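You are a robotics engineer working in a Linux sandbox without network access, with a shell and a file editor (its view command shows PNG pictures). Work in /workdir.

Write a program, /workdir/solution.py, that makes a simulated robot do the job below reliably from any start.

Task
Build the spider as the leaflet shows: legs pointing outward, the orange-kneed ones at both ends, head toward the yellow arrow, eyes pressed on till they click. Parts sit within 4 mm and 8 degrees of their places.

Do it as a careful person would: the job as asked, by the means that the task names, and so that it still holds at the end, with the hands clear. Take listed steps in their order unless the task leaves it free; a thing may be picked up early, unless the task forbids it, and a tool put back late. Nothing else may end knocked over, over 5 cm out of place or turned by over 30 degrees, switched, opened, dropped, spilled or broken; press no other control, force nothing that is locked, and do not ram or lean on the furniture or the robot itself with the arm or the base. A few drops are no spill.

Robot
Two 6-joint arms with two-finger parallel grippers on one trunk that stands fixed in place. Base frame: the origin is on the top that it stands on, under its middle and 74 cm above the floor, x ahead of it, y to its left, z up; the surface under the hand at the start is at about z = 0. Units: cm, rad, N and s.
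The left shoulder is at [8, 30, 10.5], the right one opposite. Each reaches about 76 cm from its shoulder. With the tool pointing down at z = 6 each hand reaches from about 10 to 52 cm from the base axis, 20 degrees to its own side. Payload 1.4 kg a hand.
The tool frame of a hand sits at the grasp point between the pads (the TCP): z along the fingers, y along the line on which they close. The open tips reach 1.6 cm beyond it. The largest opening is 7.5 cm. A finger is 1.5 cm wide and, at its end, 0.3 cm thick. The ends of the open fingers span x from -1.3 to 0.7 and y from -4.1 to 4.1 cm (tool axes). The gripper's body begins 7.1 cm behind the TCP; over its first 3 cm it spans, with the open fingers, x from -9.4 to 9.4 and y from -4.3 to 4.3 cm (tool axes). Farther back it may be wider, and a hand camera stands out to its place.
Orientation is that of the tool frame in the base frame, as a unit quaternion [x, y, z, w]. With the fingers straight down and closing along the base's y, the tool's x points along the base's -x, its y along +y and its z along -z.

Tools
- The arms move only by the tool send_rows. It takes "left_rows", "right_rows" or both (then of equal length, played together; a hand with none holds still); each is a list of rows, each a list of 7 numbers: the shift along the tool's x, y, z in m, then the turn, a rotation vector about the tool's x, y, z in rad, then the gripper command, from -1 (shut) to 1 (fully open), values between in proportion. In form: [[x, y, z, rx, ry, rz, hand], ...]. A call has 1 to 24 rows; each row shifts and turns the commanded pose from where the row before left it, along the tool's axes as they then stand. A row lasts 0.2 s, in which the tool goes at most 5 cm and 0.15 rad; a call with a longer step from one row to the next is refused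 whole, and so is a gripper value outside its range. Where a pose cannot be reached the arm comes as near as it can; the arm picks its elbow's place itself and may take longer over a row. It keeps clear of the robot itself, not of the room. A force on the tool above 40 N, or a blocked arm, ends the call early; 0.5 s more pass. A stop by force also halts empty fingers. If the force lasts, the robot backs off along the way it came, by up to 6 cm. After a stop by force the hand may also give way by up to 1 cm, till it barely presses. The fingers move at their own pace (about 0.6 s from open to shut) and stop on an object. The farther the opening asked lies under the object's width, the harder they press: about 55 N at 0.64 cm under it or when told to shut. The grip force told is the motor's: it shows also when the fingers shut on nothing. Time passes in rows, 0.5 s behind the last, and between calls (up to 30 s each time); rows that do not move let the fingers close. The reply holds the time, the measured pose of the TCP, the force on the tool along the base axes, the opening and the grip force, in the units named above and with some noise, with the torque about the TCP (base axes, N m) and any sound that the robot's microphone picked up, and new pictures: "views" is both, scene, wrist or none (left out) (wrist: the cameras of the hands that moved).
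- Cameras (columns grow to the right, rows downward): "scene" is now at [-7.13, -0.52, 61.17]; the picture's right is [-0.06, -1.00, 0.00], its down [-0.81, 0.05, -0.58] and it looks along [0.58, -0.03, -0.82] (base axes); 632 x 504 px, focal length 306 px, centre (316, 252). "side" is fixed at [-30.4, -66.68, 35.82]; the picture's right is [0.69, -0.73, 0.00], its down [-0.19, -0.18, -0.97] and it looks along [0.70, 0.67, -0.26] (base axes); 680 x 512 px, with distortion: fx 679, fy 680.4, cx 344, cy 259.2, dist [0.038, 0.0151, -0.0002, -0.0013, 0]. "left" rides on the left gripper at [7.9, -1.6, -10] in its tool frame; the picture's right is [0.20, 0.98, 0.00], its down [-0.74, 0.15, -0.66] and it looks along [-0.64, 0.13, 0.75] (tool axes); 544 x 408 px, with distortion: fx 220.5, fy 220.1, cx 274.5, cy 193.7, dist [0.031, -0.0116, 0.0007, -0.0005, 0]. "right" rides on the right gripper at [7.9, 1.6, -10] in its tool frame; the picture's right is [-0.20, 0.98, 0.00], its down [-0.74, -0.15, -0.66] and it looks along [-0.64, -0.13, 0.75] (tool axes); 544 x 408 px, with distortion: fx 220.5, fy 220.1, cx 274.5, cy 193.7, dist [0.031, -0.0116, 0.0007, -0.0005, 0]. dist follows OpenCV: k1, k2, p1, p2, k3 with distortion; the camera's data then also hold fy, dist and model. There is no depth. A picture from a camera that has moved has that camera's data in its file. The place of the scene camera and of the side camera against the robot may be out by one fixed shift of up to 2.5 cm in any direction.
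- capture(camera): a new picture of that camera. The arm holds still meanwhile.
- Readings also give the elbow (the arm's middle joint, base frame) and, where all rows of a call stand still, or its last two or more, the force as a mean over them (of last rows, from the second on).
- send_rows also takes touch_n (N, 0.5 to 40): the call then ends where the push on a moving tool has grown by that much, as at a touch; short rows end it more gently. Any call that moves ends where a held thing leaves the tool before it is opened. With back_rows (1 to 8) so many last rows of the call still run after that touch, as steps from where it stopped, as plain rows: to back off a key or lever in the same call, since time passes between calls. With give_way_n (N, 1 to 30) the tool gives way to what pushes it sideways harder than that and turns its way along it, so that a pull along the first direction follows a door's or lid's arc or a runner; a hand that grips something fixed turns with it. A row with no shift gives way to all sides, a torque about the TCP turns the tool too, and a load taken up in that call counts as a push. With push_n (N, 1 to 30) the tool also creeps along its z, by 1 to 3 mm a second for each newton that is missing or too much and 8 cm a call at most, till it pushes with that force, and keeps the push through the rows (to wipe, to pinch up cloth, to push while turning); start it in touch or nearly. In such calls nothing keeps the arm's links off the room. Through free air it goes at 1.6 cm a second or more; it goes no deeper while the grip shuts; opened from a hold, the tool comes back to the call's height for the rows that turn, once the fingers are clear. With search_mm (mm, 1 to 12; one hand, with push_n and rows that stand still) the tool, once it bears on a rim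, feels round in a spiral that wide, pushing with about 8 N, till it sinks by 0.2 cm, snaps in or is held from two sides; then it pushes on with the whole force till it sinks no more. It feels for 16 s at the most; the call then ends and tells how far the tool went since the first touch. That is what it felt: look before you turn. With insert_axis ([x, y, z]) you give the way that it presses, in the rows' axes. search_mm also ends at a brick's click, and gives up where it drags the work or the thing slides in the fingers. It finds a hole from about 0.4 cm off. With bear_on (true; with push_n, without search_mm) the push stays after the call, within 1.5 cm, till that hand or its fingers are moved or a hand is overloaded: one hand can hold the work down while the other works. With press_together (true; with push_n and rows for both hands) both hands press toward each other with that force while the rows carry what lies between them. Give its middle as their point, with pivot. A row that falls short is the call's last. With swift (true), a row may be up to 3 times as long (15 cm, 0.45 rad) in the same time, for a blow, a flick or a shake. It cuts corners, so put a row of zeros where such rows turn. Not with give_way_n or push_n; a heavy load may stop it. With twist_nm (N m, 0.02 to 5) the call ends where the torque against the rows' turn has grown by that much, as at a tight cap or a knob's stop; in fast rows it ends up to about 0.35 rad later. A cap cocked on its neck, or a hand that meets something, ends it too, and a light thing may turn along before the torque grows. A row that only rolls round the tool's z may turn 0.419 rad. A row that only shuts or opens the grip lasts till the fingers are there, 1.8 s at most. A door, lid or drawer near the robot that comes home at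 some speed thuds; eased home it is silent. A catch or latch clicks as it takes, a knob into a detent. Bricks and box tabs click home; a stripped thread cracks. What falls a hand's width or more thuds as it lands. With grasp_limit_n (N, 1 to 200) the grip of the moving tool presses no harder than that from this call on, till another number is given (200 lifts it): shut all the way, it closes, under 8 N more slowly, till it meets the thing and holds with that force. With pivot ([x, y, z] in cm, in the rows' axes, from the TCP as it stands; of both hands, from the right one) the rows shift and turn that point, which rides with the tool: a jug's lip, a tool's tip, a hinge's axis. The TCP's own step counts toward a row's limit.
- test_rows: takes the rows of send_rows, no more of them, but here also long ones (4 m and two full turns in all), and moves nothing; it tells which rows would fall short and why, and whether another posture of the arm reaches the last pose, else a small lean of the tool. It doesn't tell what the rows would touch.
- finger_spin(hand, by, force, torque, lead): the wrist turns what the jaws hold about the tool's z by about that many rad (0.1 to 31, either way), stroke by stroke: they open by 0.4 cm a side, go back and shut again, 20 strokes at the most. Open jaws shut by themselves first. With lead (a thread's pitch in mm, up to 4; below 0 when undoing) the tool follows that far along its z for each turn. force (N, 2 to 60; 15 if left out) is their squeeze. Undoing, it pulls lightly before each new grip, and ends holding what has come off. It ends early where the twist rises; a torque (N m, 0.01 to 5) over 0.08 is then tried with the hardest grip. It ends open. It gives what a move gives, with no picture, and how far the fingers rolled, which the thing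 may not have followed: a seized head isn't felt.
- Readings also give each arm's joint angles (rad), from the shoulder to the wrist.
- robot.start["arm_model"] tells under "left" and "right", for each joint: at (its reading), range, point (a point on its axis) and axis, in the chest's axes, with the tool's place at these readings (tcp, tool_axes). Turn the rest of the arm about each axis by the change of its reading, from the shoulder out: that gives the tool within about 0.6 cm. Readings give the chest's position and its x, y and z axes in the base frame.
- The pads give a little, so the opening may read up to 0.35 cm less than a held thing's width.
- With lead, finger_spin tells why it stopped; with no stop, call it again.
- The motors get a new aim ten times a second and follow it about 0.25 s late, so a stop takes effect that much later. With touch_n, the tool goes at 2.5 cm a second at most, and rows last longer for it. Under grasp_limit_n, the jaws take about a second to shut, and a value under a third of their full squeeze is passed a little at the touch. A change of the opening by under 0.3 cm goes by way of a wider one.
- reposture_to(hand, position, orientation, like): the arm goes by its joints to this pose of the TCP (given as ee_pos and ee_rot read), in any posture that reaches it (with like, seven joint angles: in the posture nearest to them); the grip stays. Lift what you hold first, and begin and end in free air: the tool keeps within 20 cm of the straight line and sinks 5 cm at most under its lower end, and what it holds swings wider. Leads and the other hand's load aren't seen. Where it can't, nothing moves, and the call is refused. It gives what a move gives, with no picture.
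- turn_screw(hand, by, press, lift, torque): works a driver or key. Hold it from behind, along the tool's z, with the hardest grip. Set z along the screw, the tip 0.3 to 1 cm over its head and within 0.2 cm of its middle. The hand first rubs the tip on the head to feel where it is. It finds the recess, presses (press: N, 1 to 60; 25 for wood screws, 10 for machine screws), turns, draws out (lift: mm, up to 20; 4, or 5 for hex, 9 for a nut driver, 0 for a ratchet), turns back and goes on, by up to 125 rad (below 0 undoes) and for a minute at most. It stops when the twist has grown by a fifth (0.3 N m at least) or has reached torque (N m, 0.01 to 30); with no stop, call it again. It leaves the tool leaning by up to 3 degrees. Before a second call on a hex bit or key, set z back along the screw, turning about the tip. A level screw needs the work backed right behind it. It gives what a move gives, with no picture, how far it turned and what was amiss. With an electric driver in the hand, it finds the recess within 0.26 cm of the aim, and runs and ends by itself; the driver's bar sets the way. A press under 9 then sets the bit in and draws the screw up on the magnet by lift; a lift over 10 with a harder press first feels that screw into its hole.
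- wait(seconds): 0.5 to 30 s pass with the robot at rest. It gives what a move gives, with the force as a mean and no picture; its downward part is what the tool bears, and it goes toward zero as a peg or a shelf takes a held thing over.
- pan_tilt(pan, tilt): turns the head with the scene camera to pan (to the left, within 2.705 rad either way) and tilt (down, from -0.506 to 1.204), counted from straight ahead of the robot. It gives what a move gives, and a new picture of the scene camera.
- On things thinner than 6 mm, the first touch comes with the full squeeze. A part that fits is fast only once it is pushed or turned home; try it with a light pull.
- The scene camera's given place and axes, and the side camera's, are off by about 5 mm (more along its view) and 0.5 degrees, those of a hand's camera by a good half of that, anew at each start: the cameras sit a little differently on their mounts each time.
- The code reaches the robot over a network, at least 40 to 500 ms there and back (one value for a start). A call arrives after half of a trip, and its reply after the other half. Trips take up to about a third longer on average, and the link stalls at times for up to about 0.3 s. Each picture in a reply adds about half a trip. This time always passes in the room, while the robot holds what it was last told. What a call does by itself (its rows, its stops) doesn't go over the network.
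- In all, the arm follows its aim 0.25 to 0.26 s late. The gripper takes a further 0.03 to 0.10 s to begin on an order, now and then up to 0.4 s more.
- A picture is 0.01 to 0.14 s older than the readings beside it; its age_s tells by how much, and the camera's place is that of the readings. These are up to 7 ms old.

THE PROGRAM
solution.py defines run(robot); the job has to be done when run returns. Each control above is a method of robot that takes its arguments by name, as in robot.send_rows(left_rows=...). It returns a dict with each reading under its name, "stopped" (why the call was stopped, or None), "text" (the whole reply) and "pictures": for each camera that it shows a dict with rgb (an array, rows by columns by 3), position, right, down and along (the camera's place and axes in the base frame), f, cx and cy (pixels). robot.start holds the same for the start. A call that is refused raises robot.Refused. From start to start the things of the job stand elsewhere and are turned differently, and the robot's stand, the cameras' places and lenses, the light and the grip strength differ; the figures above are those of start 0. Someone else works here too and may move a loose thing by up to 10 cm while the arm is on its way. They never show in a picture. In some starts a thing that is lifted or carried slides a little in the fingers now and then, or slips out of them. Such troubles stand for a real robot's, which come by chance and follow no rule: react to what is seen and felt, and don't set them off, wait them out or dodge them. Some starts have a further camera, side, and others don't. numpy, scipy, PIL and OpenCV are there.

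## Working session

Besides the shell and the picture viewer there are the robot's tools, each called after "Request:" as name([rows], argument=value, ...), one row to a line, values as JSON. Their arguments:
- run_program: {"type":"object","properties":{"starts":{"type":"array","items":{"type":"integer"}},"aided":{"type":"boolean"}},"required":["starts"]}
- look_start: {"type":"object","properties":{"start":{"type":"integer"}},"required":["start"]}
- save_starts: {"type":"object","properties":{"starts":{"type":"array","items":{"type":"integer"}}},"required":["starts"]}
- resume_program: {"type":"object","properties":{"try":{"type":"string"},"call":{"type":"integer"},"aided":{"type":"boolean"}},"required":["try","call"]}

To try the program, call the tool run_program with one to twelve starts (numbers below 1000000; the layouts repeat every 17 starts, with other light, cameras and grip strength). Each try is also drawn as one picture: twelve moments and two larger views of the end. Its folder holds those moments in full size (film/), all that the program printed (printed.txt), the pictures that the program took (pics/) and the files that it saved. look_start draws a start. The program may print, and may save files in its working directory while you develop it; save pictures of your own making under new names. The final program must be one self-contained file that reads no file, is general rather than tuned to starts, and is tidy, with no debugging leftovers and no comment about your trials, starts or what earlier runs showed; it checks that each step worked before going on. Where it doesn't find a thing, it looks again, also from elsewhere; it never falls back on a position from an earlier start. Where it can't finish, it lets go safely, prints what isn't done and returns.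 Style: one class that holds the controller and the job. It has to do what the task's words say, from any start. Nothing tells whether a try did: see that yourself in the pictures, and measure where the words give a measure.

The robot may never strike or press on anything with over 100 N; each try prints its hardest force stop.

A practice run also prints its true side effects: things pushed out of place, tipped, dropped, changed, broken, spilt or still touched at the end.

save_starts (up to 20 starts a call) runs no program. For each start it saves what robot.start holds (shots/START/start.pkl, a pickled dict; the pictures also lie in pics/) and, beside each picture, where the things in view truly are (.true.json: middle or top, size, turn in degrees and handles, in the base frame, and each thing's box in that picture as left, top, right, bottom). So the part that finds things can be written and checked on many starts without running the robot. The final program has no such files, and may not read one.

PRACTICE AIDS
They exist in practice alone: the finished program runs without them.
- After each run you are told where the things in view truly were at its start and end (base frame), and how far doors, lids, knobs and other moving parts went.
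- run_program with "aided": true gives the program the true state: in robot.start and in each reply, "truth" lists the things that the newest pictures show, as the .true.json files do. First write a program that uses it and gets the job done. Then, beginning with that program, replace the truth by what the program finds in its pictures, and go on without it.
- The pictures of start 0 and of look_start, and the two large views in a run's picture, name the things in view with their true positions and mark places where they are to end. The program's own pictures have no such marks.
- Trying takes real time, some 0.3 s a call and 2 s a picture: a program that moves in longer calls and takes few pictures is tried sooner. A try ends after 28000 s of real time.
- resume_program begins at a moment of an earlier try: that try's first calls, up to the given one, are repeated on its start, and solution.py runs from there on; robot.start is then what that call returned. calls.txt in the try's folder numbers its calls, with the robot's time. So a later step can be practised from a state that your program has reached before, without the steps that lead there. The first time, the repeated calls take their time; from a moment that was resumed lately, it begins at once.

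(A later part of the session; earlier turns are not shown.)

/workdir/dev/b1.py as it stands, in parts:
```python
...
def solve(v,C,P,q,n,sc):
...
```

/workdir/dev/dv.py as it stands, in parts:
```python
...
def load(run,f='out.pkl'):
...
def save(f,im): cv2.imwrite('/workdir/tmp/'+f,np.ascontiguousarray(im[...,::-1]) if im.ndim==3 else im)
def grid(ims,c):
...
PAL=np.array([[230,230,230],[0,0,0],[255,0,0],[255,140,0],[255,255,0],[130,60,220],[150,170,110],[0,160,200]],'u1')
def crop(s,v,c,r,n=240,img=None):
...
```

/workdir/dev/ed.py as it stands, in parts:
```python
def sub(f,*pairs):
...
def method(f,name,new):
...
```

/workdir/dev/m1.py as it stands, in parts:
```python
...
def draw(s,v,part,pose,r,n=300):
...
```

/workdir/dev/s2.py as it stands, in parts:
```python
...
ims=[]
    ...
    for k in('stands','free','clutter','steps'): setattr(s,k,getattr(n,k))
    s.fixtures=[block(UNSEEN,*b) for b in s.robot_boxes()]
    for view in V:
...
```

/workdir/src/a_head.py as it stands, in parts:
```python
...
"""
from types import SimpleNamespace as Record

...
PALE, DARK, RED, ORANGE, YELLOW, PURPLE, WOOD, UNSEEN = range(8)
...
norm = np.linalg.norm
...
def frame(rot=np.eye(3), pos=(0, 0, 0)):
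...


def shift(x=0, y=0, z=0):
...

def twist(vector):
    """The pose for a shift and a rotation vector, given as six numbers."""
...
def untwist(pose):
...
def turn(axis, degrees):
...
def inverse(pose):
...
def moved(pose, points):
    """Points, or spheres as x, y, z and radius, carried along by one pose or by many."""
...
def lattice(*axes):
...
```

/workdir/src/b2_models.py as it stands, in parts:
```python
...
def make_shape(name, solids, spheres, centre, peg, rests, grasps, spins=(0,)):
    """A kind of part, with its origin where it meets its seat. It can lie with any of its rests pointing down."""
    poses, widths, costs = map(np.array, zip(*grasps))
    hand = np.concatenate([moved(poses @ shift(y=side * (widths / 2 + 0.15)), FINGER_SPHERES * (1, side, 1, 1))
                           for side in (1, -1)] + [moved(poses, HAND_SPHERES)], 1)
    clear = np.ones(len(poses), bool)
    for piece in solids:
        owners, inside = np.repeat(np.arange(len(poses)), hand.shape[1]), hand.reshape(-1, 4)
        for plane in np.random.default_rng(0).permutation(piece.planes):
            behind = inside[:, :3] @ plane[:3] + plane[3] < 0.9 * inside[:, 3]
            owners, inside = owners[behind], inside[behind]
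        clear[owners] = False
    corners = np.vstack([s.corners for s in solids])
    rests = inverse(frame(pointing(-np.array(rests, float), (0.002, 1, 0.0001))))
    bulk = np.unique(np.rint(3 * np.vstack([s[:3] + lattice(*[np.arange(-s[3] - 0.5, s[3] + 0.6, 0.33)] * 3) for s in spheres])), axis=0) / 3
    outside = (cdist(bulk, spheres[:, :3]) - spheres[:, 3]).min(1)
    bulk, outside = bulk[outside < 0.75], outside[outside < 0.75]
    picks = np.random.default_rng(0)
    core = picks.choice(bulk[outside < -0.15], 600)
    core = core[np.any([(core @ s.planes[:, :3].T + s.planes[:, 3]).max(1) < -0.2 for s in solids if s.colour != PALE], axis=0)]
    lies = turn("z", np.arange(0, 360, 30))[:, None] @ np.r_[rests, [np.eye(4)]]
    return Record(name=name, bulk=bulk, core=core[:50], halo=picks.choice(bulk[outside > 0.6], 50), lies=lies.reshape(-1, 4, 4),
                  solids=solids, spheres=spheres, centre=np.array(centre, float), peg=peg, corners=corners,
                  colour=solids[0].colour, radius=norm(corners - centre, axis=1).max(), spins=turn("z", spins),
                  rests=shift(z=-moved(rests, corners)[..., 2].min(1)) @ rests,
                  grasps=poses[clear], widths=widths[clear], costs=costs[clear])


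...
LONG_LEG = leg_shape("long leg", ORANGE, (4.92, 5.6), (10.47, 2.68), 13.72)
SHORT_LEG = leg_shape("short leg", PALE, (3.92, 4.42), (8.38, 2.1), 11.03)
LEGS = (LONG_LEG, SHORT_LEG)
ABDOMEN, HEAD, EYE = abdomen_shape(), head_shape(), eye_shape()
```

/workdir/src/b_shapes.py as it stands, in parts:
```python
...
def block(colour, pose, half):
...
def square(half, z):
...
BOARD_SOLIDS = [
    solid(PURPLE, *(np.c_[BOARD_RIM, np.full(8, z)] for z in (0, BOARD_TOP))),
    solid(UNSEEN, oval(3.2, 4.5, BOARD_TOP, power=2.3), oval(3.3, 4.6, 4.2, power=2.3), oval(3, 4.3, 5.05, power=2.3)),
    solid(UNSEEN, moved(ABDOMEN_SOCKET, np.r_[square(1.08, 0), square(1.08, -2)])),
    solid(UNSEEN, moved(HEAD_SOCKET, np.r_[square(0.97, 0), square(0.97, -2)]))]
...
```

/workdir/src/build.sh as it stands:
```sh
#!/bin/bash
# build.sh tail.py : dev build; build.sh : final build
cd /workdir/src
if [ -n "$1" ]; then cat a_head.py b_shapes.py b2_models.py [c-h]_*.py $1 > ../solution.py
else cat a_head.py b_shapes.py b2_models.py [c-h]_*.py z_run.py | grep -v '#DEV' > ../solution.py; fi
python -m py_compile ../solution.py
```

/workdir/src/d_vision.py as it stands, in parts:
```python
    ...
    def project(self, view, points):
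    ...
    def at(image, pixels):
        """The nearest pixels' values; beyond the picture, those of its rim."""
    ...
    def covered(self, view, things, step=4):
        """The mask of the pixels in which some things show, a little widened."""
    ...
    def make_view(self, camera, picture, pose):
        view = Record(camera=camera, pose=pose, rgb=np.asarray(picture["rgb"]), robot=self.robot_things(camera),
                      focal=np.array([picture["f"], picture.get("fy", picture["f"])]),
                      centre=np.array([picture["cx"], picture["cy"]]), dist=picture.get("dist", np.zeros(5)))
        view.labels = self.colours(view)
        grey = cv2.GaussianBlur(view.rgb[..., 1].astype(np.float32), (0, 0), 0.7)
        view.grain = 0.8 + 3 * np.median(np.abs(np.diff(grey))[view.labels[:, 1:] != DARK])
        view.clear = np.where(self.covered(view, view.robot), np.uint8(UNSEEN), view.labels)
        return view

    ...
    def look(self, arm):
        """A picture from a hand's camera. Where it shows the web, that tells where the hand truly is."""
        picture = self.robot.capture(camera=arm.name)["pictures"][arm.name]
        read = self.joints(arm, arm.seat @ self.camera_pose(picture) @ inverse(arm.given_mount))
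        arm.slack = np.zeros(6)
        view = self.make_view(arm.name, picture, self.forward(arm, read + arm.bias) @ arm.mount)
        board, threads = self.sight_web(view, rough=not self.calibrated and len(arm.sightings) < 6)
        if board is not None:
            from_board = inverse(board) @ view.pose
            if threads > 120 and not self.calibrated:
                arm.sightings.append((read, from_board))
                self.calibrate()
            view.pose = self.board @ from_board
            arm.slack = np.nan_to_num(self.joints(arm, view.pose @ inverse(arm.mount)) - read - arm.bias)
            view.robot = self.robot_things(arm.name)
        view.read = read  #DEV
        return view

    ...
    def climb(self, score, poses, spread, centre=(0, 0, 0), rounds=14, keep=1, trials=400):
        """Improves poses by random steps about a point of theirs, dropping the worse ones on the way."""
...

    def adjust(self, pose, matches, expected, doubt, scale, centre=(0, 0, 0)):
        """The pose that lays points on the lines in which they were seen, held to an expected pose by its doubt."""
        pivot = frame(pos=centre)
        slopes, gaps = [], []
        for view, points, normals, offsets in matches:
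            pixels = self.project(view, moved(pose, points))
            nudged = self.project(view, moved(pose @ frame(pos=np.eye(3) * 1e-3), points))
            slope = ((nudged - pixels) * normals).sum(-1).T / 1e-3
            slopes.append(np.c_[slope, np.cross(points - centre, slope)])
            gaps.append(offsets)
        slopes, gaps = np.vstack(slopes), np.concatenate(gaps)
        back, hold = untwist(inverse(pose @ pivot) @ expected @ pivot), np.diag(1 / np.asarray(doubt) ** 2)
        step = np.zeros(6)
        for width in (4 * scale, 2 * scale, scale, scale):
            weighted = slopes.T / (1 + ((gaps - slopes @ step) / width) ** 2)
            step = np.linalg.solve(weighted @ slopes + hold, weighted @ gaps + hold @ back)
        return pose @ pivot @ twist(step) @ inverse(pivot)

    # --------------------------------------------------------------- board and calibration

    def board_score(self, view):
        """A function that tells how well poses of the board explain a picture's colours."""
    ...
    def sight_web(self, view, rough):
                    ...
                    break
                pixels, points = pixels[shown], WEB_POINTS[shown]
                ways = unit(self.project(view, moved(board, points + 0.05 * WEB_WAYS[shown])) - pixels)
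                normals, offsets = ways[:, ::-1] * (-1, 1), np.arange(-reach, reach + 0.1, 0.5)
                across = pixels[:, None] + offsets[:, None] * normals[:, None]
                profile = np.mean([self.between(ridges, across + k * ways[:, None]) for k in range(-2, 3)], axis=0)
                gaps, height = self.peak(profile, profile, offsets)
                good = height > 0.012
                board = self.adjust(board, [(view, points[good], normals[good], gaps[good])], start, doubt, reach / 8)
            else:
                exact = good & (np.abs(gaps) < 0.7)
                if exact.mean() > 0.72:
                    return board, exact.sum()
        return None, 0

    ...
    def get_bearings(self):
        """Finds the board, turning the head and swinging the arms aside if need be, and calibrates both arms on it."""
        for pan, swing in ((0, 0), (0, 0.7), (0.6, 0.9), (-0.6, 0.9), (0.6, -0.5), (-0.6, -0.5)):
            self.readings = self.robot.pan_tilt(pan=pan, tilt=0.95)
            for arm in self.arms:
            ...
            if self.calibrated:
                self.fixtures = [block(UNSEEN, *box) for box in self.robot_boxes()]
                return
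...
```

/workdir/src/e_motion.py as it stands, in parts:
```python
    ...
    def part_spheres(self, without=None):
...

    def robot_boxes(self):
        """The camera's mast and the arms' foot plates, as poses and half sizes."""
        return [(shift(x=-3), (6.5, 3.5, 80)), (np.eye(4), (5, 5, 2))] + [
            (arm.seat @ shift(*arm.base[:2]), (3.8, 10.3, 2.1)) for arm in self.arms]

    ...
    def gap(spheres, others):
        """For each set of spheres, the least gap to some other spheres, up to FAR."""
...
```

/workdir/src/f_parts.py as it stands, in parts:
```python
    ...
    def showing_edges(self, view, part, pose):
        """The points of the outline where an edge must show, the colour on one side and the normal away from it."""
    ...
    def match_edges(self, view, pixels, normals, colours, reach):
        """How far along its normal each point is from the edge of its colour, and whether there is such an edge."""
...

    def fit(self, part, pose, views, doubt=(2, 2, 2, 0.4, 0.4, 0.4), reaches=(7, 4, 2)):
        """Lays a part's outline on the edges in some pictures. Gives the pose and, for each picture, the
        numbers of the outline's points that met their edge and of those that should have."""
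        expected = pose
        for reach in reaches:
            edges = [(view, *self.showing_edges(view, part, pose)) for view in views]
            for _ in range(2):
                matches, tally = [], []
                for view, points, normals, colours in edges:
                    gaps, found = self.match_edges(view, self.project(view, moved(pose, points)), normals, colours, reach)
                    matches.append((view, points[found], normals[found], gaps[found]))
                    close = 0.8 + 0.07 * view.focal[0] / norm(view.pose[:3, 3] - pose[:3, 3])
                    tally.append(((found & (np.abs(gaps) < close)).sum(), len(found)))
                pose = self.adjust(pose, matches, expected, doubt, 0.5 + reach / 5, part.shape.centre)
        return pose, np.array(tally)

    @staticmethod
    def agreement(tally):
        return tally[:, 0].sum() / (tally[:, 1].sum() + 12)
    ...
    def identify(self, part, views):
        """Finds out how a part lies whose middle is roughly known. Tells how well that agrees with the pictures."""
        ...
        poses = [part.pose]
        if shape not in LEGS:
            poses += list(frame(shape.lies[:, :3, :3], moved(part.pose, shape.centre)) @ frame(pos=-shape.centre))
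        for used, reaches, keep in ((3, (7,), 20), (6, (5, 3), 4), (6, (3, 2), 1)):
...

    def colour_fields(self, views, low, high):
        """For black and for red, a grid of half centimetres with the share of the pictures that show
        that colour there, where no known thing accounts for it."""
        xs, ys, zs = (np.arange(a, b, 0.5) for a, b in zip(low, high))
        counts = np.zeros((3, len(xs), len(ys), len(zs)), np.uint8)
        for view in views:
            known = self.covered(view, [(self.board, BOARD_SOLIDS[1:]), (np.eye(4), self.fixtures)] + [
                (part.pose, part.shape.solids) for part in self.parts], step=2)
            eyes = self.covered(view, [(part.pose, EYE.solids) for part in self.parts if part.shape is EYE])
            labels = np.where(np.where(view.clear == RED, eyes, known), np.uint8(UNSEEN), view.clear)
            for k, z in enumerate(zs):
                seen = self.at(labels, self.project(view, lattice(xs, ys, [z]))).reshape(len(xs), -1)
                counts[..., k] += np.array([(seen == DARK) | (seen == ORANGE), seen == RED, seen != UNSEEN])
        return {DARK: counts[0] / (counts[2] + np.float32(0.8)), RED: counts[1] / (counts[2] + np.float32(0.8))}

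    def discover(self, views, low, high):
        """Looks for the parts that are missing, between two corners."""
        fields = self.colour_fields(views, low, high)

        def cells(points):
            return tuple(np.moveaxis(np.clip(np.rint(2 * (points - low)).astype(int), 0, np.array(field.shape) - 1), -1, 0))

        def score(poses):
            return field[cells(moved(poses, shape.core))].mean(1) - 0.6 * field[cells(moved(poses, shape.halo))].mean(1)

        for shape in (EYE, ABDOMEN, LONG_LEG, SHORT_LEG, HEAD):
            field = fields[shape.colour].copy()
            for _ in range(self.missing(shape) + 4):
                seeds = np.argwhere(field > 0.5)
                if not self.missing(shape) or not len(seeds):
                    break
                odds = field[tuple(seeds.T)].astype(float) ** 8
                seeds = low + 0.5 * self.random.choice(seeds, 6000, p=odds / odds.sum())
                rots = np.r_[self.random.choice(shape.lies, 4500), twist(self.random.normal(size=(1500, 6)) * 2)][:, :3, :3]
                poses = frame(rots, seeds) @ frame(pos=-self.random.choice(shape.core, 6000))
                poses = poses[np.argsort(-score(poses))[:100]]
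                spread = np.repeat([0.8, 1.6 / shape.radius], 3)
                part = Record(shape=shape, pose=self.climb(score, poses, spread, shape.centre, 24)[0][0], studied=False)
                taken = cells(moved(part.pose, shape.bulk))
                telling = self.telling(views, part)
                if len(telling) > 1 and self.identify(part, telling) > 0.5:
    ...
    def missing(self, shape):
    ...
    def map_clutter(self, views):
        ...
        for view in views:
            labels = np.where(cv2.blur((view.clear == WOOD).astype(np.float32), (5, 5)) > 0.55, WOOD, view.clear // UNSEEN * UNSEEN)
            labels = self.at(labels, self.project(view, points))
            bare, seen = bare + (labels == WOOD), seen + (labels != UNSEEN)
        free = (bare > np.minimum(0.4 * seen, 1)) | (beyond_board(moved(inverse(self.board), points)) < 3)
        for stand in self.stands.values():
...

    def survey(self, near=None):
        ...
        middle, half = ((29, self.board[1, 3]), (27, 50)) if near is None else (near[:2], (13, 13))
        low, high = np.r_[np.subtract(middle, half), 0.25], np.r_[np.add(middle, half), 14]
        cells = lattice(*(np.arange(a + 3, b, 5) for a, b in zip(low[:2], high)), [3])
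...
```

View /workdir/tmp/a.png

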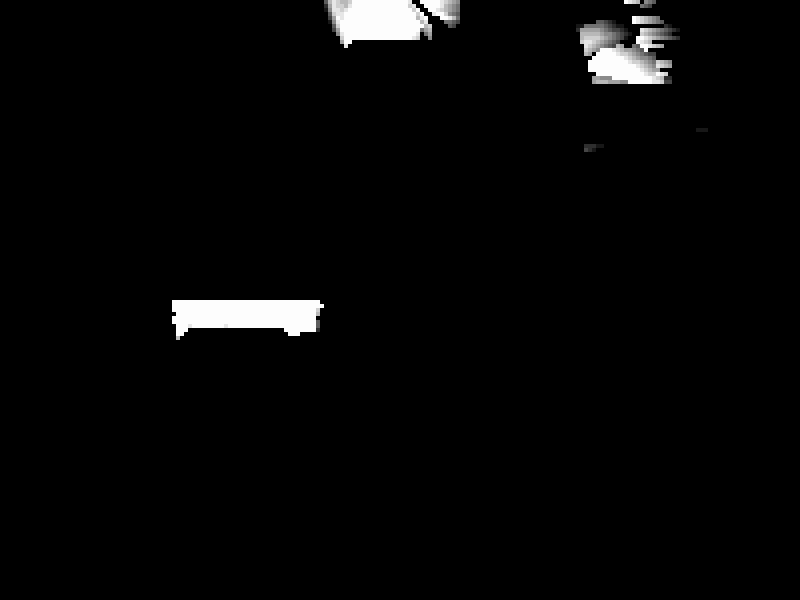

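```bash
cd /workdir/dev; python - <<'E'
from ed import *
method('f_parts.py','colour_fields','''
    def colour_fields(self, views, low, high):
        """For black, red and bare ground: a grid of half centimetres with the share of the pictures that
        show this colour there, where no known thing accounts for it."""
        xs, ys, zs = (np.arange(a, b, 0.5) for a, b in zip(low, high))
        counts = np.zeros((4, len(xs), len(ys), len(zs)), np.uint8)
        things = [(part.pose, part.shape.solids) for part in self.parts]
        for view in views:
            known = self.covered(view, things + [(self.board, BOARD_SOLIDS[1:]), (np.eye(4), self.fixtures)], step=2)
            eyes = self.covered(view, [thing for thing in things if thing[1] is EYE.solids])
            labels = np.where(np.where(view.clear == RED, eyes, known), np.uint8(UNSEEN), view.clear)
            for k in np.flatnonzero(zs > 0):
                seen = self.at(labels, self.project(view, lattice(xs, ys, zs[k]))).reshape(len(xs), -1)
                counts[..., k] += np.array([(seen == DARK) | (seen == ORANGE), seen == RED,
                                            (seen == WOOD) | (seen == PURPLE), seen != UNSEEN])
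        counts[:, [0, -1]] = counts[:, :, [0, -1]] = 0
        return dict(zip((DARK, RED, WOOD), counts[:3] / (counts[3] + np.float32(0.8))))

    def guesses(self, shape, fields, low, lying):
        """Yields the poses in which a shape best fills the fields of colour, as it lies by itself or anyhow."""
        field = fields[shape.colour].copy()

        def cells(poses, points):
            index = np.rint(2 * (moved(poses, points) - low)).astype(int)
            return tuple(np.moveaxis(np.clip(index, 0, np.array(field.shape) - 1), -1, 0))

        def score(poses, count=None):
            return (field[cells(poses, shape.core[:count])].mean(1)
                    + 0.6 * fields[WOOD][cells(poses, shape.halo[:count])].mean(1))

        seeds = low + 0.5 * np.argwhere((field > 0.55) & (ndimage.uniform_filter(fields[WOOD], 13) > 0.15))
        stock = []
        for _ in range(12 if len(seeds) else 0):
            poses = turn("z", self.random.uniform(0, 360, 10000)) @ self.random.choice(shape.lies, 10000)
            if not lying:
                poses = twist(self.random.normal(size=(10000, 6)) * (0, 0, 4, 0.7, 0.7, 0)) @ poses
            anchors = (poses @ frame(pos=self.random.choice(shape.core, 10000)))[:, :3, 3]
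            steps = self.random.choice(seeds, 10000) - anchors
            poses = (frame(pos=steps) @ poses)[np.abs(steps[:, 2] - 0.8) < (1.2 if lying else 9)]
            stock.append(poses[np.argsort(-score(poses, 16))[:200]])
        while stock:
            best = np.concatenate([poses[np.argsort(-score(poses))[:6]] for poses in stock])
            poses, values = self.climb(score, best, np.repeat([0.6, 1.2 / shape.radius], 3), shape.centre, 20)
            if values[0] < 0.65:
                return
            yield poses[0]
            field[cells(poses[0], shape.bulk)] = 0
''')
method('f_parts.py','discover','''
    def discover(self, views, low, high):
        """Looks in some pictures for the parts that are missing, between two corners."""
        fields = self.colour_fields(views, low, high)
        for lying, enough in ((True, 0.6), (False, 0.6), (True, 0.38)):
            for shape in (EYE, ABDOMEN, LONG_LEG, SHORT_LEG, HEAD):
                if not self.missing(shape):
                    continue
                for _, pose in zip(range(self.missing(shape) + 3), self.guesses(shape, fields, low, lying)):
                    part = Record(shape=shape, pose=pose, studied=False)
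                    telling = self.telling(views, part)
                    if len(telling) > 1 and self.identify(part, telling) > enough:
                        self.parts.append(part)
                        index = np.rint(2 * (moved(part.pose, shape.bulk) - low)).astype(int)
                        fields[shape.colour][tuple(np.clip(index, 0, np.array(fields[WOOD].shape) - 1).T)] = 0
                    if not self.missing(shape):
                        break
''')
sub('f_parts.py','''            labels = np.where(cv2.blur((view.clear == WOOD).astype(np.float32), (5, 5)) > 0.55, WOOD, view.clear // UNSEEN * UNSEEN)
            labels = self.at(labels, self.project(view, points))
            bare, seen = bare + (labels == WOOD), seen + (labels != UNSEEN)
''','''            pixels = self.project(view, points)
            shown = self.at(view.clear, pixels) != UNSEEN
            bare += shown & (self.at(cv2.blur((view.clear == WOOD).astype(np.float32), (5, 5)), pixels) > 0.6)
            seen += shown
''','half), 0.25]','half), -0.25]')
sub('b2_models.py','''    lies = turn("z", np.arange(0, 360, 30))[:, None] @ np.r_[rests, [np.eye(4)]]
''','''    lies = rests if rests[:, 2, 2].max() > 0.9 else np.r_[rests, [shift(z=-corners[:, 2].min())] * 4]
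''','lies=lies.reshape(-1, 4, 4)','lies=lies')
sub('f_parts.py','''            poses += list(frame(shape.lies[:, :3, :3], moved''','''            rots = (turn("z", np.arange(0, 360, 36))[:, None] @ shape.lies).reshape(-1, 4, 4)[:, :3, :3]
            poses += list(frame(rots, moved''')
E
../src/build.sh x_survey.py; sed -i 's/-50,.25/-50,-.25/' s2.py
OMP_NUM_THREADS=1 python s2.py 014_start20 014_start26
python - <<'E'
from dv import *
s,o=load('014_start20'); V=o['survey']; ims=[]
for z in (0.3,0.8,1.4,2):
    xs,ys=np.arange(14,2,-.06),np.arange(-17,-29,-.06); P=lattice(xs,ys,[z])
    C=np.array([np.where((s.at(v.clear,uv)!=UNSEEN)[:,None],s.at(v.rgb,uv),np.nan) for v in V for uv in[s.project(v,P)]],'f4')
    ims.append(np.nan_to_num(np.nanmean(C,0)*1.5).reshape(len(xs),-1,3).astype('u1'))
a=cv2.imread('../tmp/a.png'); save('a.png',np.vstack([a,np.hstack(ims)[:,:800]]))
E
```

```text
   eye 6 0.88 [25.1 22.1  2.1] tilt 0 yaw 113 0.6s
   eye 6 0.0 [25.2 22.1  2. ] tilt 0 yaw 23 0.6s
   eye 6 0.85 [25.1 22.1  2. ] tilt 0 yaw 20 0.6s
   abdomen 6 0.81 [ 30.4 -31.4   5.1] tilt 0 yaw 15 3.1s
   long leg 6 0.85 [40.3 26.4  6.2] tilt 0 yaw 3 0.1s
   long leg 6 0.78 [39.9 35.   6.2] tilt 0 yaw 3 0.1s
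   long leg 6 0.49 [ 42.5 -27.2   6.1] tilt 15 yaw 175 0.1s
   long leg 6 0.73 [ 44.3 -31.7   6.3] tilt 0 yaw -6 0.1s
   long leg 6 0.26 [36.2 22.   3.9] tilt 19 yaw -179 0.1s
   long leg 6 0.34 [36.5 30.4  4.9] tilt 9 yaw -176 0.1s
   long leg 6 0.21 [ 41.1 -35.7   5. ] tilt 3 yaw 173 0.1s
   short leg 6 0.52 [ 42.6 -27.2   6.7] tilt 14 yaw 174 0.1s
   short leg 6 0.39 [36.9 30.6  5.4] tilt 13 yaw -177 0.1s
   short leg 6 0.32 [ 43.2 -44.7   3.6] tilt 124 yaw 124 0.1s
   short leg 6 0.82 [39.1 22.2  5.6] tilt 0 yaw 3 0.1s
   short leg 6 0.55 [ 40.7 -35.6   5.5] tilt 14 yaw 174 0.1s
   short leg 6 0.78 [ 43.9 -23.2   5.7] tilt 0 yaw -7 0.1s
   short leg 6 0.0 [ 31.9 -30.5   0.6] tilt 62 yaw 10 0.1s
   head 6 0.42 [13.6 33.3  1.4] tilt 97 yaw 17 1.9s
   head 6 0.31 [ 46.8 -45.9   1. ] tilt 71 yaw -30 1.8s
   head 6 0.2 [ 43.9 -32.4   3.9] tilt 103 yaw 64 1.9s
   head 6 0.23 [ 44.4 -48.7   4. ] tilt 74 yaw -11 1.7s
   long leg 6 0.82 [ 44.8 -27.5   6.4] tilt 0 yaw -6 0.1s
   short leg 6 0.3 [35.1 27.1  5.2] tilt 114 yaw -108 0.1s
   short leg 6 0.28 [ 43.3 -46.6   3.3] tilt 113 yaw -127 0.1s
   short leg 6 0.27 [37.7 30.5  5.7] tilt 11 yaw -177 0.1s
   short leg 6 0.0 [15.7 28.5  5.6] tilt 66 yaw -43 0.1s
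   short leg 6 0.75 [ 42.5 -35.7   5.8] tilt 0 yaw -6 0.1s
   head 6 0.24 [35.  30.3  6.5] tilt 106 yaw -39 2.1s
   head 6 0.19 [ 41.3 -32.2   6.7] tilt 84 yaw 8 1.8s
   head 6 0.42 [13.6 33.3  1.4] tilt 98 yaw 16 2.0s
   head 6 0.31 [ 47.2 -45.7   1. ] tilt 144 yaw 159 1.7s
   short leg 6 0.38 [36.9 30.6  5.5] tilt 12 yaw -177 0.1s
   short leg 6 0.18 [ 42.5 -45.   -0.5] tilt 78 yaw 132 0.1s
   short leg 6 0.0 [ 31.6 -30.6   0.2] tilt 62 yaw 8 0.1s
   short leg 6 0.06 [16.9 32.5  2.4] tilt 83 yaw -39 0.1s
   head 6 0.22 [14.  32.5  1.8] tilt 99 yaw -29 1.9s
   head 6 0.26 [ 45.7 -44.8   2.4] tilt 122 yaw 131 1.7s
   head 6 0.21 [ 41.8 -30.4   6.6] tilt 89 yaw 175 1.7s
   head 6 0.26 [ 45.  -48.8   3.6] tilt 66 yaw 98 1.6s
014_start20 10 31.552510499954224 4.2825975
   eye 4 0.71 [17.7 60.4  0.5] tilt 161 yaw -56 0.4s
   eye 6 0.84 [29.8 60.2  1. ] tilt 0 yaw 173 0.5s
   abdomen 6 0.61 [13.3 -2.9  4. ] tilt 0 yaw -66 3.2s
   long leg 6 0.76 [34.1 13.7  6.3] tilt 0 yaw 12 0.1s
   long leg 6 0.78 [40.7 67.2  6.1] tilt 0 yaw -3 0.1s
   long leg 6 0.46 [38.9 75.8  5.9] tilt 15 yaw 178 0.1s
   long leg 6 0.53 [32.7  9.   6. ] tilt 15 yaw -168 0.1s
   long leg 6 0.35 [37.4 71.6  4.7] tilt 11 yaw 178 0.1s
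   long leg 6 0.37 [32.5  4.8  5. ] tilt 14 yaw -168 0.1s
   long leg 6 0.17 [45.2  0.7  4. ] tilt 119 yaw 147 0.1s
   short leg 6 0.45 [38.8 76.   6.5] tilt 13 yaw 179 0.1s
   short leg 6 0.61 [34.7  9.3  7. ] tilt 3 yaw 10 0.1s
   short leg 6 0.48 [37.5 71.8  5.4] tilt 12 yaw 179 0.1s
   short leg 6 0.35 [32.8  4.7  5.7] tilt 7 yaw -168 0.1s
   short leg 6 0.5 [37.2 63.1  5.3] tilt 13 yaw 177 0.1s
   short leg 6 0.19 [41.  -3.   2.7] tilt 129 yaw 100 0.1s
   short leg 6 0.39 [30.2 17.1  5.5] tilt 8 yaw -169 0.1s
   head 4 0.67 [ 7.3 70.8  2.3] tilt 151 yaw 112 1.5s
   long leg 6 0.46 [38.8 75.8  5.9] tilt 14 yaw 178 0.1s
   long leg 6 0.35 [37.4 71.6  4.7] tilt 11 yaw 178 0.1s
   long leg 6 0.22 [32.8  4.8  5.1] tilt 0 yaw -168 0.1s
   long leg 6 0.08 [43.6  0.6  5.1] tilt 98 yaw 137 0.1s
   long leg 6 0.35 [29.9 17.2  4.9] tilt 11 yaw -168 0.1s
   short leg 6 0.55 [39.5 78.   6.5] tilt 26 yaw 22 0.1s
   short leg 6 0.48 [37.5 71.7  5.4] tilt 12 yaw 179 0.1s
   short leg 6 0.35 [32.8  4.7  5.7] tilt 7 yaw -168 0.1s
   short leg 6 0.52 [37.2 63.1  5.3] tilt 13 yaw 177 0.1s
   short leg 6 0.17 [40.  -3.   1.6] tilt 110 yaw 126 0.1s
   short leg 6 0.3 [43.5 73.3  5. ] tilt 89 yaw -51 0.1s
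   long leg 6 0.46 [38.8 75.8  5.9] tilt 14 yaw 178 0.1s
   long leg 6 0.35 [37.4 71.6  4.7] tilt 10 yaw 179 0.1s
   long leg 6 0.36 [32.5  4.8  5. ] tilt 15 yaw -168 0.1s
   long leg 6 0.21 [47.4 -5.   1.4] tilt 86 yaw 53 0.1s
   long leg 6 0.36 [36.9 63.2  4.6] tilt 13 yaw 177 0.1s
   short leg 6 0.48 [37.5 71.8  5.4] tilt 12 yaw 179 0.1s
   short leg 6 0.51 [37.2 63.2  5.3] tilt 14 yaw 177 0.1s
   short leg 6 0.2 [41.3 -2.8  2.6] tilt 132 yaw 95 0.1s
   short leg 6 0.37 [32.8  4.7  5.7] tilt 8 yaw -168 0.1s
   short leg 6 0.35 [30.3 17.1  5.5] tilt 5 yaw -169 0.1s
   short leg 6 0.19 [17.6 -4.1  0.9] tilt 87 yaw 45 0.1s
014_start26 10 11.392483711242676 2.8897827<stdin>:6: RuntimeWarning: Mean of empty slice
```

View /workdir/tmp/a.png

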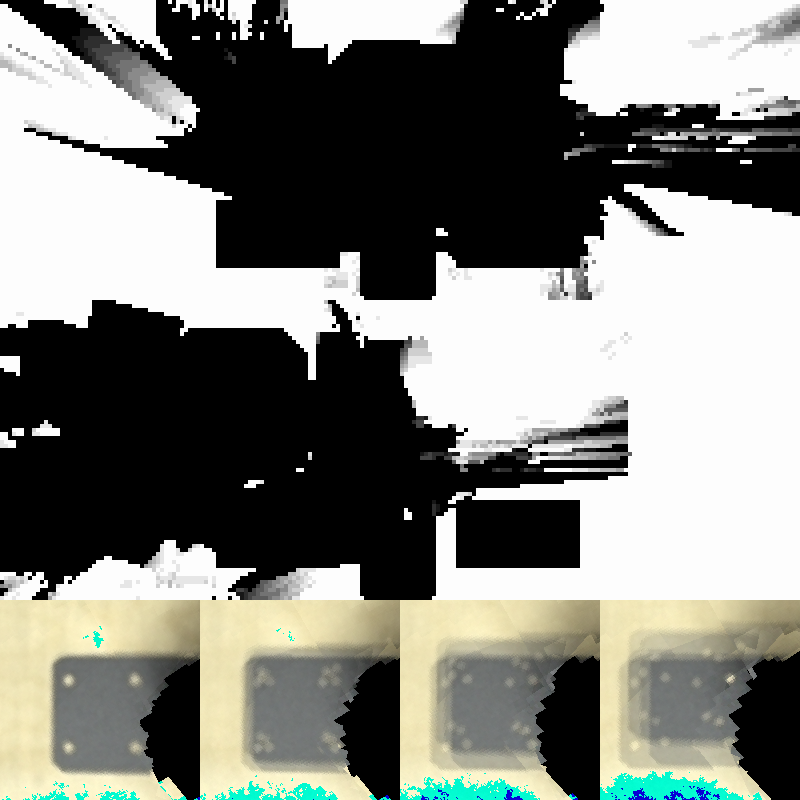

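```bash
cd /workdir/dev; python - <<'E'
from ed import *
method('d_vision.py','adjust','''
    def adjust(self, pose, matches, expected, doubt, scale, centre=(0, 0, 0)):
        """The pose that lays points on the lines in which they were seen, held to an expected pose by its doubt;
        and by how many pixels each picture has to slide for that, within its play."""
        pivot = frame(pos=centre)
        slopes, gaps, doubt = [], [], list(doubt)
        for own, (view, points, normals, offsets, play) in zip(np.eye(len(matches)), matches):
            pixels = self.project(view, moved(pose, points))
            nudged = self.project(view, moved(pose @ frame(pos=np.eye(3) * 1e-3), points))
            slope = ((nudged - pixels) * normals).sum(-1).T / 1e-3
            slopes.append(np.c_[slope, np.cross(points - centre, slope), np.kron(own, normals)])
            gaps.append(offsets)
            doubt += [play, play]
        slopes, gaps, hold = np.vstack(slopes), np.concatenate(gaps), np.diag(1 / np.square(doubt))
        back = np.r_[untwist(inverse(pose @ pivot) @ expected @ pivot), np.zeros(2 * len(matches))]
        step = np.zeros(len(back))
        for width in (8 * scale, 4 * scale, 2 * scale, scale, scale):
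            weighted = slopes.T / (1 + ((gaps - slopes @ step) / width) ** 2)
            step = np.linalg.solve(weighted @ slopes + hold, weighted @ gaps + hold @ back)
        return pose @ pivot @ twist(step[:6]) @ inverse(pivot), step[6:].reshape(-1, 2)
''')
sub('d_vision.py','''                board = self.adjust(board, [(view, points[good], normals[good], gaps[good])], start, doubt, reach / 8)
''','''                match = view, points[good], normals[good], gaps[good], 1e-3
                board, _ = self.adjust(board, [match], start, doubt, reach / 8)
''','view = Record(camera=camera, pose=pose, rgb','view = Record(camera=camera, pose=pose, play=0.1, rgb','            view.pose = self.board @ from_board\n','            view.pose, view.play = self.board @ from_board, 0.03\n')
method('f_parts.py','fit','''
    def fit(self, part, pose, views, doubt=(2, 2, 2, 0.4, 0.4, 0.4), reaches=(7, 4, 2)):
        """Lays a part's outline on the edges in some pictures. Gives the pose and, for each picture, the
        numbers of the outline's points that met their edge and of those that should have."""
        expected, slides = pose, np.zeros((len(views), 2))
        for reach in reaches:
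            edges = [(view, *self.showing_edges(view, part, pose)) for view in views]
            for _ in range(2):
                matches, tally = [], []
                for (view, points, normals, colours), slide in zip(edges, slides):
                    pixels = self.project(view, moved(pose, points)) + slide
                    gaps, found = self.match_edges(view, pixels, normals, colours, reach)
                    scale = view.focal[0] / norm(view.pose[:3, 3] - pose[:3, 3])
                    matches.append((view, points[found], normals[found], (gaps + normals @ slide)[found], view.play * scale))
                    tally.append(((found & (np.abs(gaps) < 0.7 + 0.04 * scale)).sum(), len(found)))
                pose, slides = self.adjust(pose, matches, expected, doubt, 0.5 + reach / 5, part.shape.centre)
        return pose, np.array(tally)
''')
sub('f_parts.py','''        if shape not in LEGS:
            rots''','''        if shape in LEGS:
            knee = frame(pos=shape.solids[2].centre) @ turn("y", -8)
            poses.append(part.pose @ knee @ turn("z", 180) @ inverse(knee))
        else:
            rots''','''            yield poses[0]
            field[cells(poses[0], shape.bulk)] = 0
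''','''            part = Record(shape=shape, pose=poses[0], studied=False)
            yield part
            field[cells(poses[0], shape.bulk)] = 0
            if self.parts and self.parts[-1] is part:
                field[cells(part.pose, shape.bulk)] = fields[shape.colour][cells(part.pose, shape.bulk)] = 0
''','Yields the poses in which a shape best fills the fields of colour, as it lies by itself or anyhow.','Yields parts where their shape best fills the fields of colour, as they lie by themselves or anyhow.')
method('f_parts.py','discover','''
    def discover(self, views, low, high):
        """Looks in some pictures for the parts that are missing, between two corners."""
        fields = self.colour_fields(views, low, high)
        for lying, enough in ((True, 0.62), (False, 0.62), (True, 0.45)):
            for shape in filter(self.missing, (EYE, ABDOMEN, LONG_LEG, SHORT_LEG, HEAD)):
                tries = self.missing(shape) + (7 if shape in LEGS else 2)
                for part in islice(self.guesses(shape, fields, low, lying), tries):
                    telling = self.telling(views, part)
                    if (len(telling) > 1 and self.identify(part, telling) > enough
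                            and self.gap(moved(part.pose, shape.spheres), self.part_spheres()) > -0.7):
                        self.parts.append(part)
                    if not self.missing(shape):
                        break
''')
sub('a_head.py','from types import','from itertools import islice\nfrom types import')
sub('e_motion.py','def robot_boxes(self):','def robot_boxes(self, plate=2.1):','(3.8, 10.3, 2.1)','(3.8, 10.3, plate)')
sub('d_vision.py','in self.robot_boxes()]','in self.robot_boxes(plate=0.4)]')
E
../src/build.sh x_survey.py; sed -i 's/s.robot_boxes()/s.robot_boxes(.4)/; s/        grey = cv2/        view.play=.1; grey = cv2/' s2.py
OMP_NUM_THREADS=1 python s2.py 014_start20 014_start26
```

```text
   eye 6 0.89 [25.1 22.1  1.5] tilt 178 yaw -69 0.6s
   eye 6 0.87 [25.1 22.1  2.1] tilt 0 yaw 147 0.6s
   abdomen 6 0.83 [ 30.4 -31.4   5.1] tilt 0 yaw 15 3.0s
   long leg 6 0.85 [40.3 26.4  6.2] tilt 0 yaw 3 0.2s
   long leg 6 0.81 [39.9 35.   6.2] tilt 0 yaw 3 0.2s
   long leg 6 0.74 [ 44.8 -27.5   6.3] tilt 0 yaw -6 0.2s
   long leg 6 0.75 [ 44.3 -31.7   6.3] tilt 0 yaw -6 0.2s
   short leg 6 0.63 [ 44.2 -31.7   7.1] tilt 3 yaw -6 0.2s
   short leg 6 0.0 [ 30.1 -31.2   4.9] tilt 26 yaw 115 0.2s
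   short leg 6 0.0 [ 32.1 -33.4   3.6] tilt 32 yaw -53 0.2s
   short leg 6 0.82 [38.8 30.7  5.5] tilt 0 yaw 3 0.2s
   short leg 6 0.18 [ 43.3 -46.2   2. ] tilt 112 yaw -64 0.2s
   short leg 6 0.0 [ 34.2 -36.    3.3] tilt 108 yaw -72 0.2s
   short leg 6 0.82 [39.1 22.2  5.6] tilt 0 yaw 3 0.2s
   short leg 6 0.74 [ 42.5 -35.8   5.7] tilt 0 yaw -7 0.2s
   short leg 6 0.79 [ 43.9 -23.2   5.7] tilt 0 yaw -6 0.2s
   head 6 0.6 [ 31.  -33.2   6.1] tilt 107 yaw -47 2.1s
   head 5 0.0 [ 30.1 -30.6   5.9] tilt 54 yaw -77 2.1s
   head 6 0.27 [13.7 33.2  1.5] tilt 89 yaw -173 2.1s
   eye 3 0.79 [28.4 16.2  0.8] tilt 103 yaw 116 0.4s
   head 6 0.62 [ 31.  -33.2   6.2] tilt 106 yaw -68 2.3s
   head 6 0.61 [ 30.1 -30.    5.3] tilt 12 yaw 56 2.5s
   head 6 0.0 [ 30.5 -30.9   5.8] tilt 47 yaw -72 2.1s
   head 6 0.0 [ 30.5 -32.4   5.9] tilt 162 yaw 106 2.1s
   head 6 0.57 [ 30.8 -33.1   6.5] tilt 103 yaw -95 2.1s
   head 6 0.28 [13.6 33.2  1.5] tilt 92 yaw 88 2.0s
014_start20 11 28.285439252853394 4.2825975
   eye 4 0.77 [17.7 60.4  0.5] tilt 174 yaw -60 0.4s
   eye 6 0.81 [29.7 60.2  0.5] tilt 172 yaw -19 0.6s
   abdomen 6 0.81 [13.3 -2.9  4. ] tilt 0 yaw -65 3.1s
   long leg 6 0.79 [34.1 13.6  6.3] tilt 0 yaw 12 0.2s
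   long leg 6 0.81 [35.   9.5  6.3] tilt 0 yaw 12 0.2s
   long leg 6 0.83 [41.  75.7  6.3] tilt 0 yaw -3 0.2s
   long leg 6 0.78 [40.6 67.2  6.2] tilt 0 yaw -3 0.2s
   short leg 6 0.56 [40.4 67.3  6.6] tilt 4 yaw -4 0.2s
   short leg 6 0.82 [39.5 71.5  5.7] tilt 0 yaw -3 0.2s
   short leg 6 0.14 [15.4 -1.5  3.7] tilt 38 yaw -96 0.2s
   short leg 6 0.15 [15.1 -0.1  2.3] tilt 126 yaw -126 0.2s
   short leg 6 0.0 [13.4 -0.9  3.6] tilt 137 yaw -135 0.2s
   short leg 6 0.81 [39.  63.   5.6] tilt 0 yaw -3 0.2s
   short leg 6 0.19 [40.3 -4.1  2.9] tilt 110 yaw 136 0.2s
   short leg 6 0.81 [34.5  5.1  5.7] tilt 0 yaw 12 0.2s
   short leg 6 0.14 [13.6 -3.1  3.8] tilt 40 yaw -85 0.2s
   short leg 6 0.69 [32.  17.5  5.6] tilt 0 yaw 12 0.2s
   head 6 0.47 [14.4 -1.9  4.6] tilt 78 yaw -111 2.2s
   head 4 0.65 [ 7.3 70.8  2.2] tilt 151 yaw 112 1.6s
014_start26 12 11.987818717956543 2.8897827
```

```bash
cd /workdir/dev; cat > s3.py <<'E'
from dv import *
from m1 import draw
s,o=load('014_start20'); V=o['survey']; s.stands={}; s.fixtures=[block(UNSEEN,*b) for b in s.robot_boxes(.4)]
for v in V: v.play=.1; v.grain=4
p=Record(shape=HEAD,pose=shift(13.7,33.2,.8)); T=s.telling(V,p); print(s.identify(p,T))
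ims=[draw(s,v,p,p.pose,7,250) for v in T]+[crop(s,v,(13.7,33.2,2.3),7,250,PAL[v.clear]) for v in T]
s,o=load('011_start3'); s7,o7=load('011_start7')
for ss,oo,k in((s,o,'spider eye11'),(s7,o7,'spider eye10'),(s,o,'spider eye10')):
  for v in oo[k][:4] if k=='spider eye10' else [oo[k][i] for i in(0,1,3,4,5)]:
    r=cv2.GaussianBlur(v.rgb[...,0].astype('f4'),(0,0),.7)+4; q=r/cv2.morphologyEx(r,cv2.MORPH_CLOSE,np.ones((15,15))); im=v.rgb.copy(); im[(v.labels==RED)&(q<.65)]=(0,255,0); im[v.labels==DARK]=(0,0,255); im[v.labels==ORANGE]=(255,255,0)
    tb=[t for t in oo['truth'] if 'board' in t['name']][0]; D=np.r_[ss.board[:2,3]-tb['centre'][:2],0]
    ims.append(crop(ss,v,oo['P'+k][:3,3]+D,1.8,250,im))
save('a.png',grid(ims,6))
E
python s3.py
```

```text
0.37261146496815284
```

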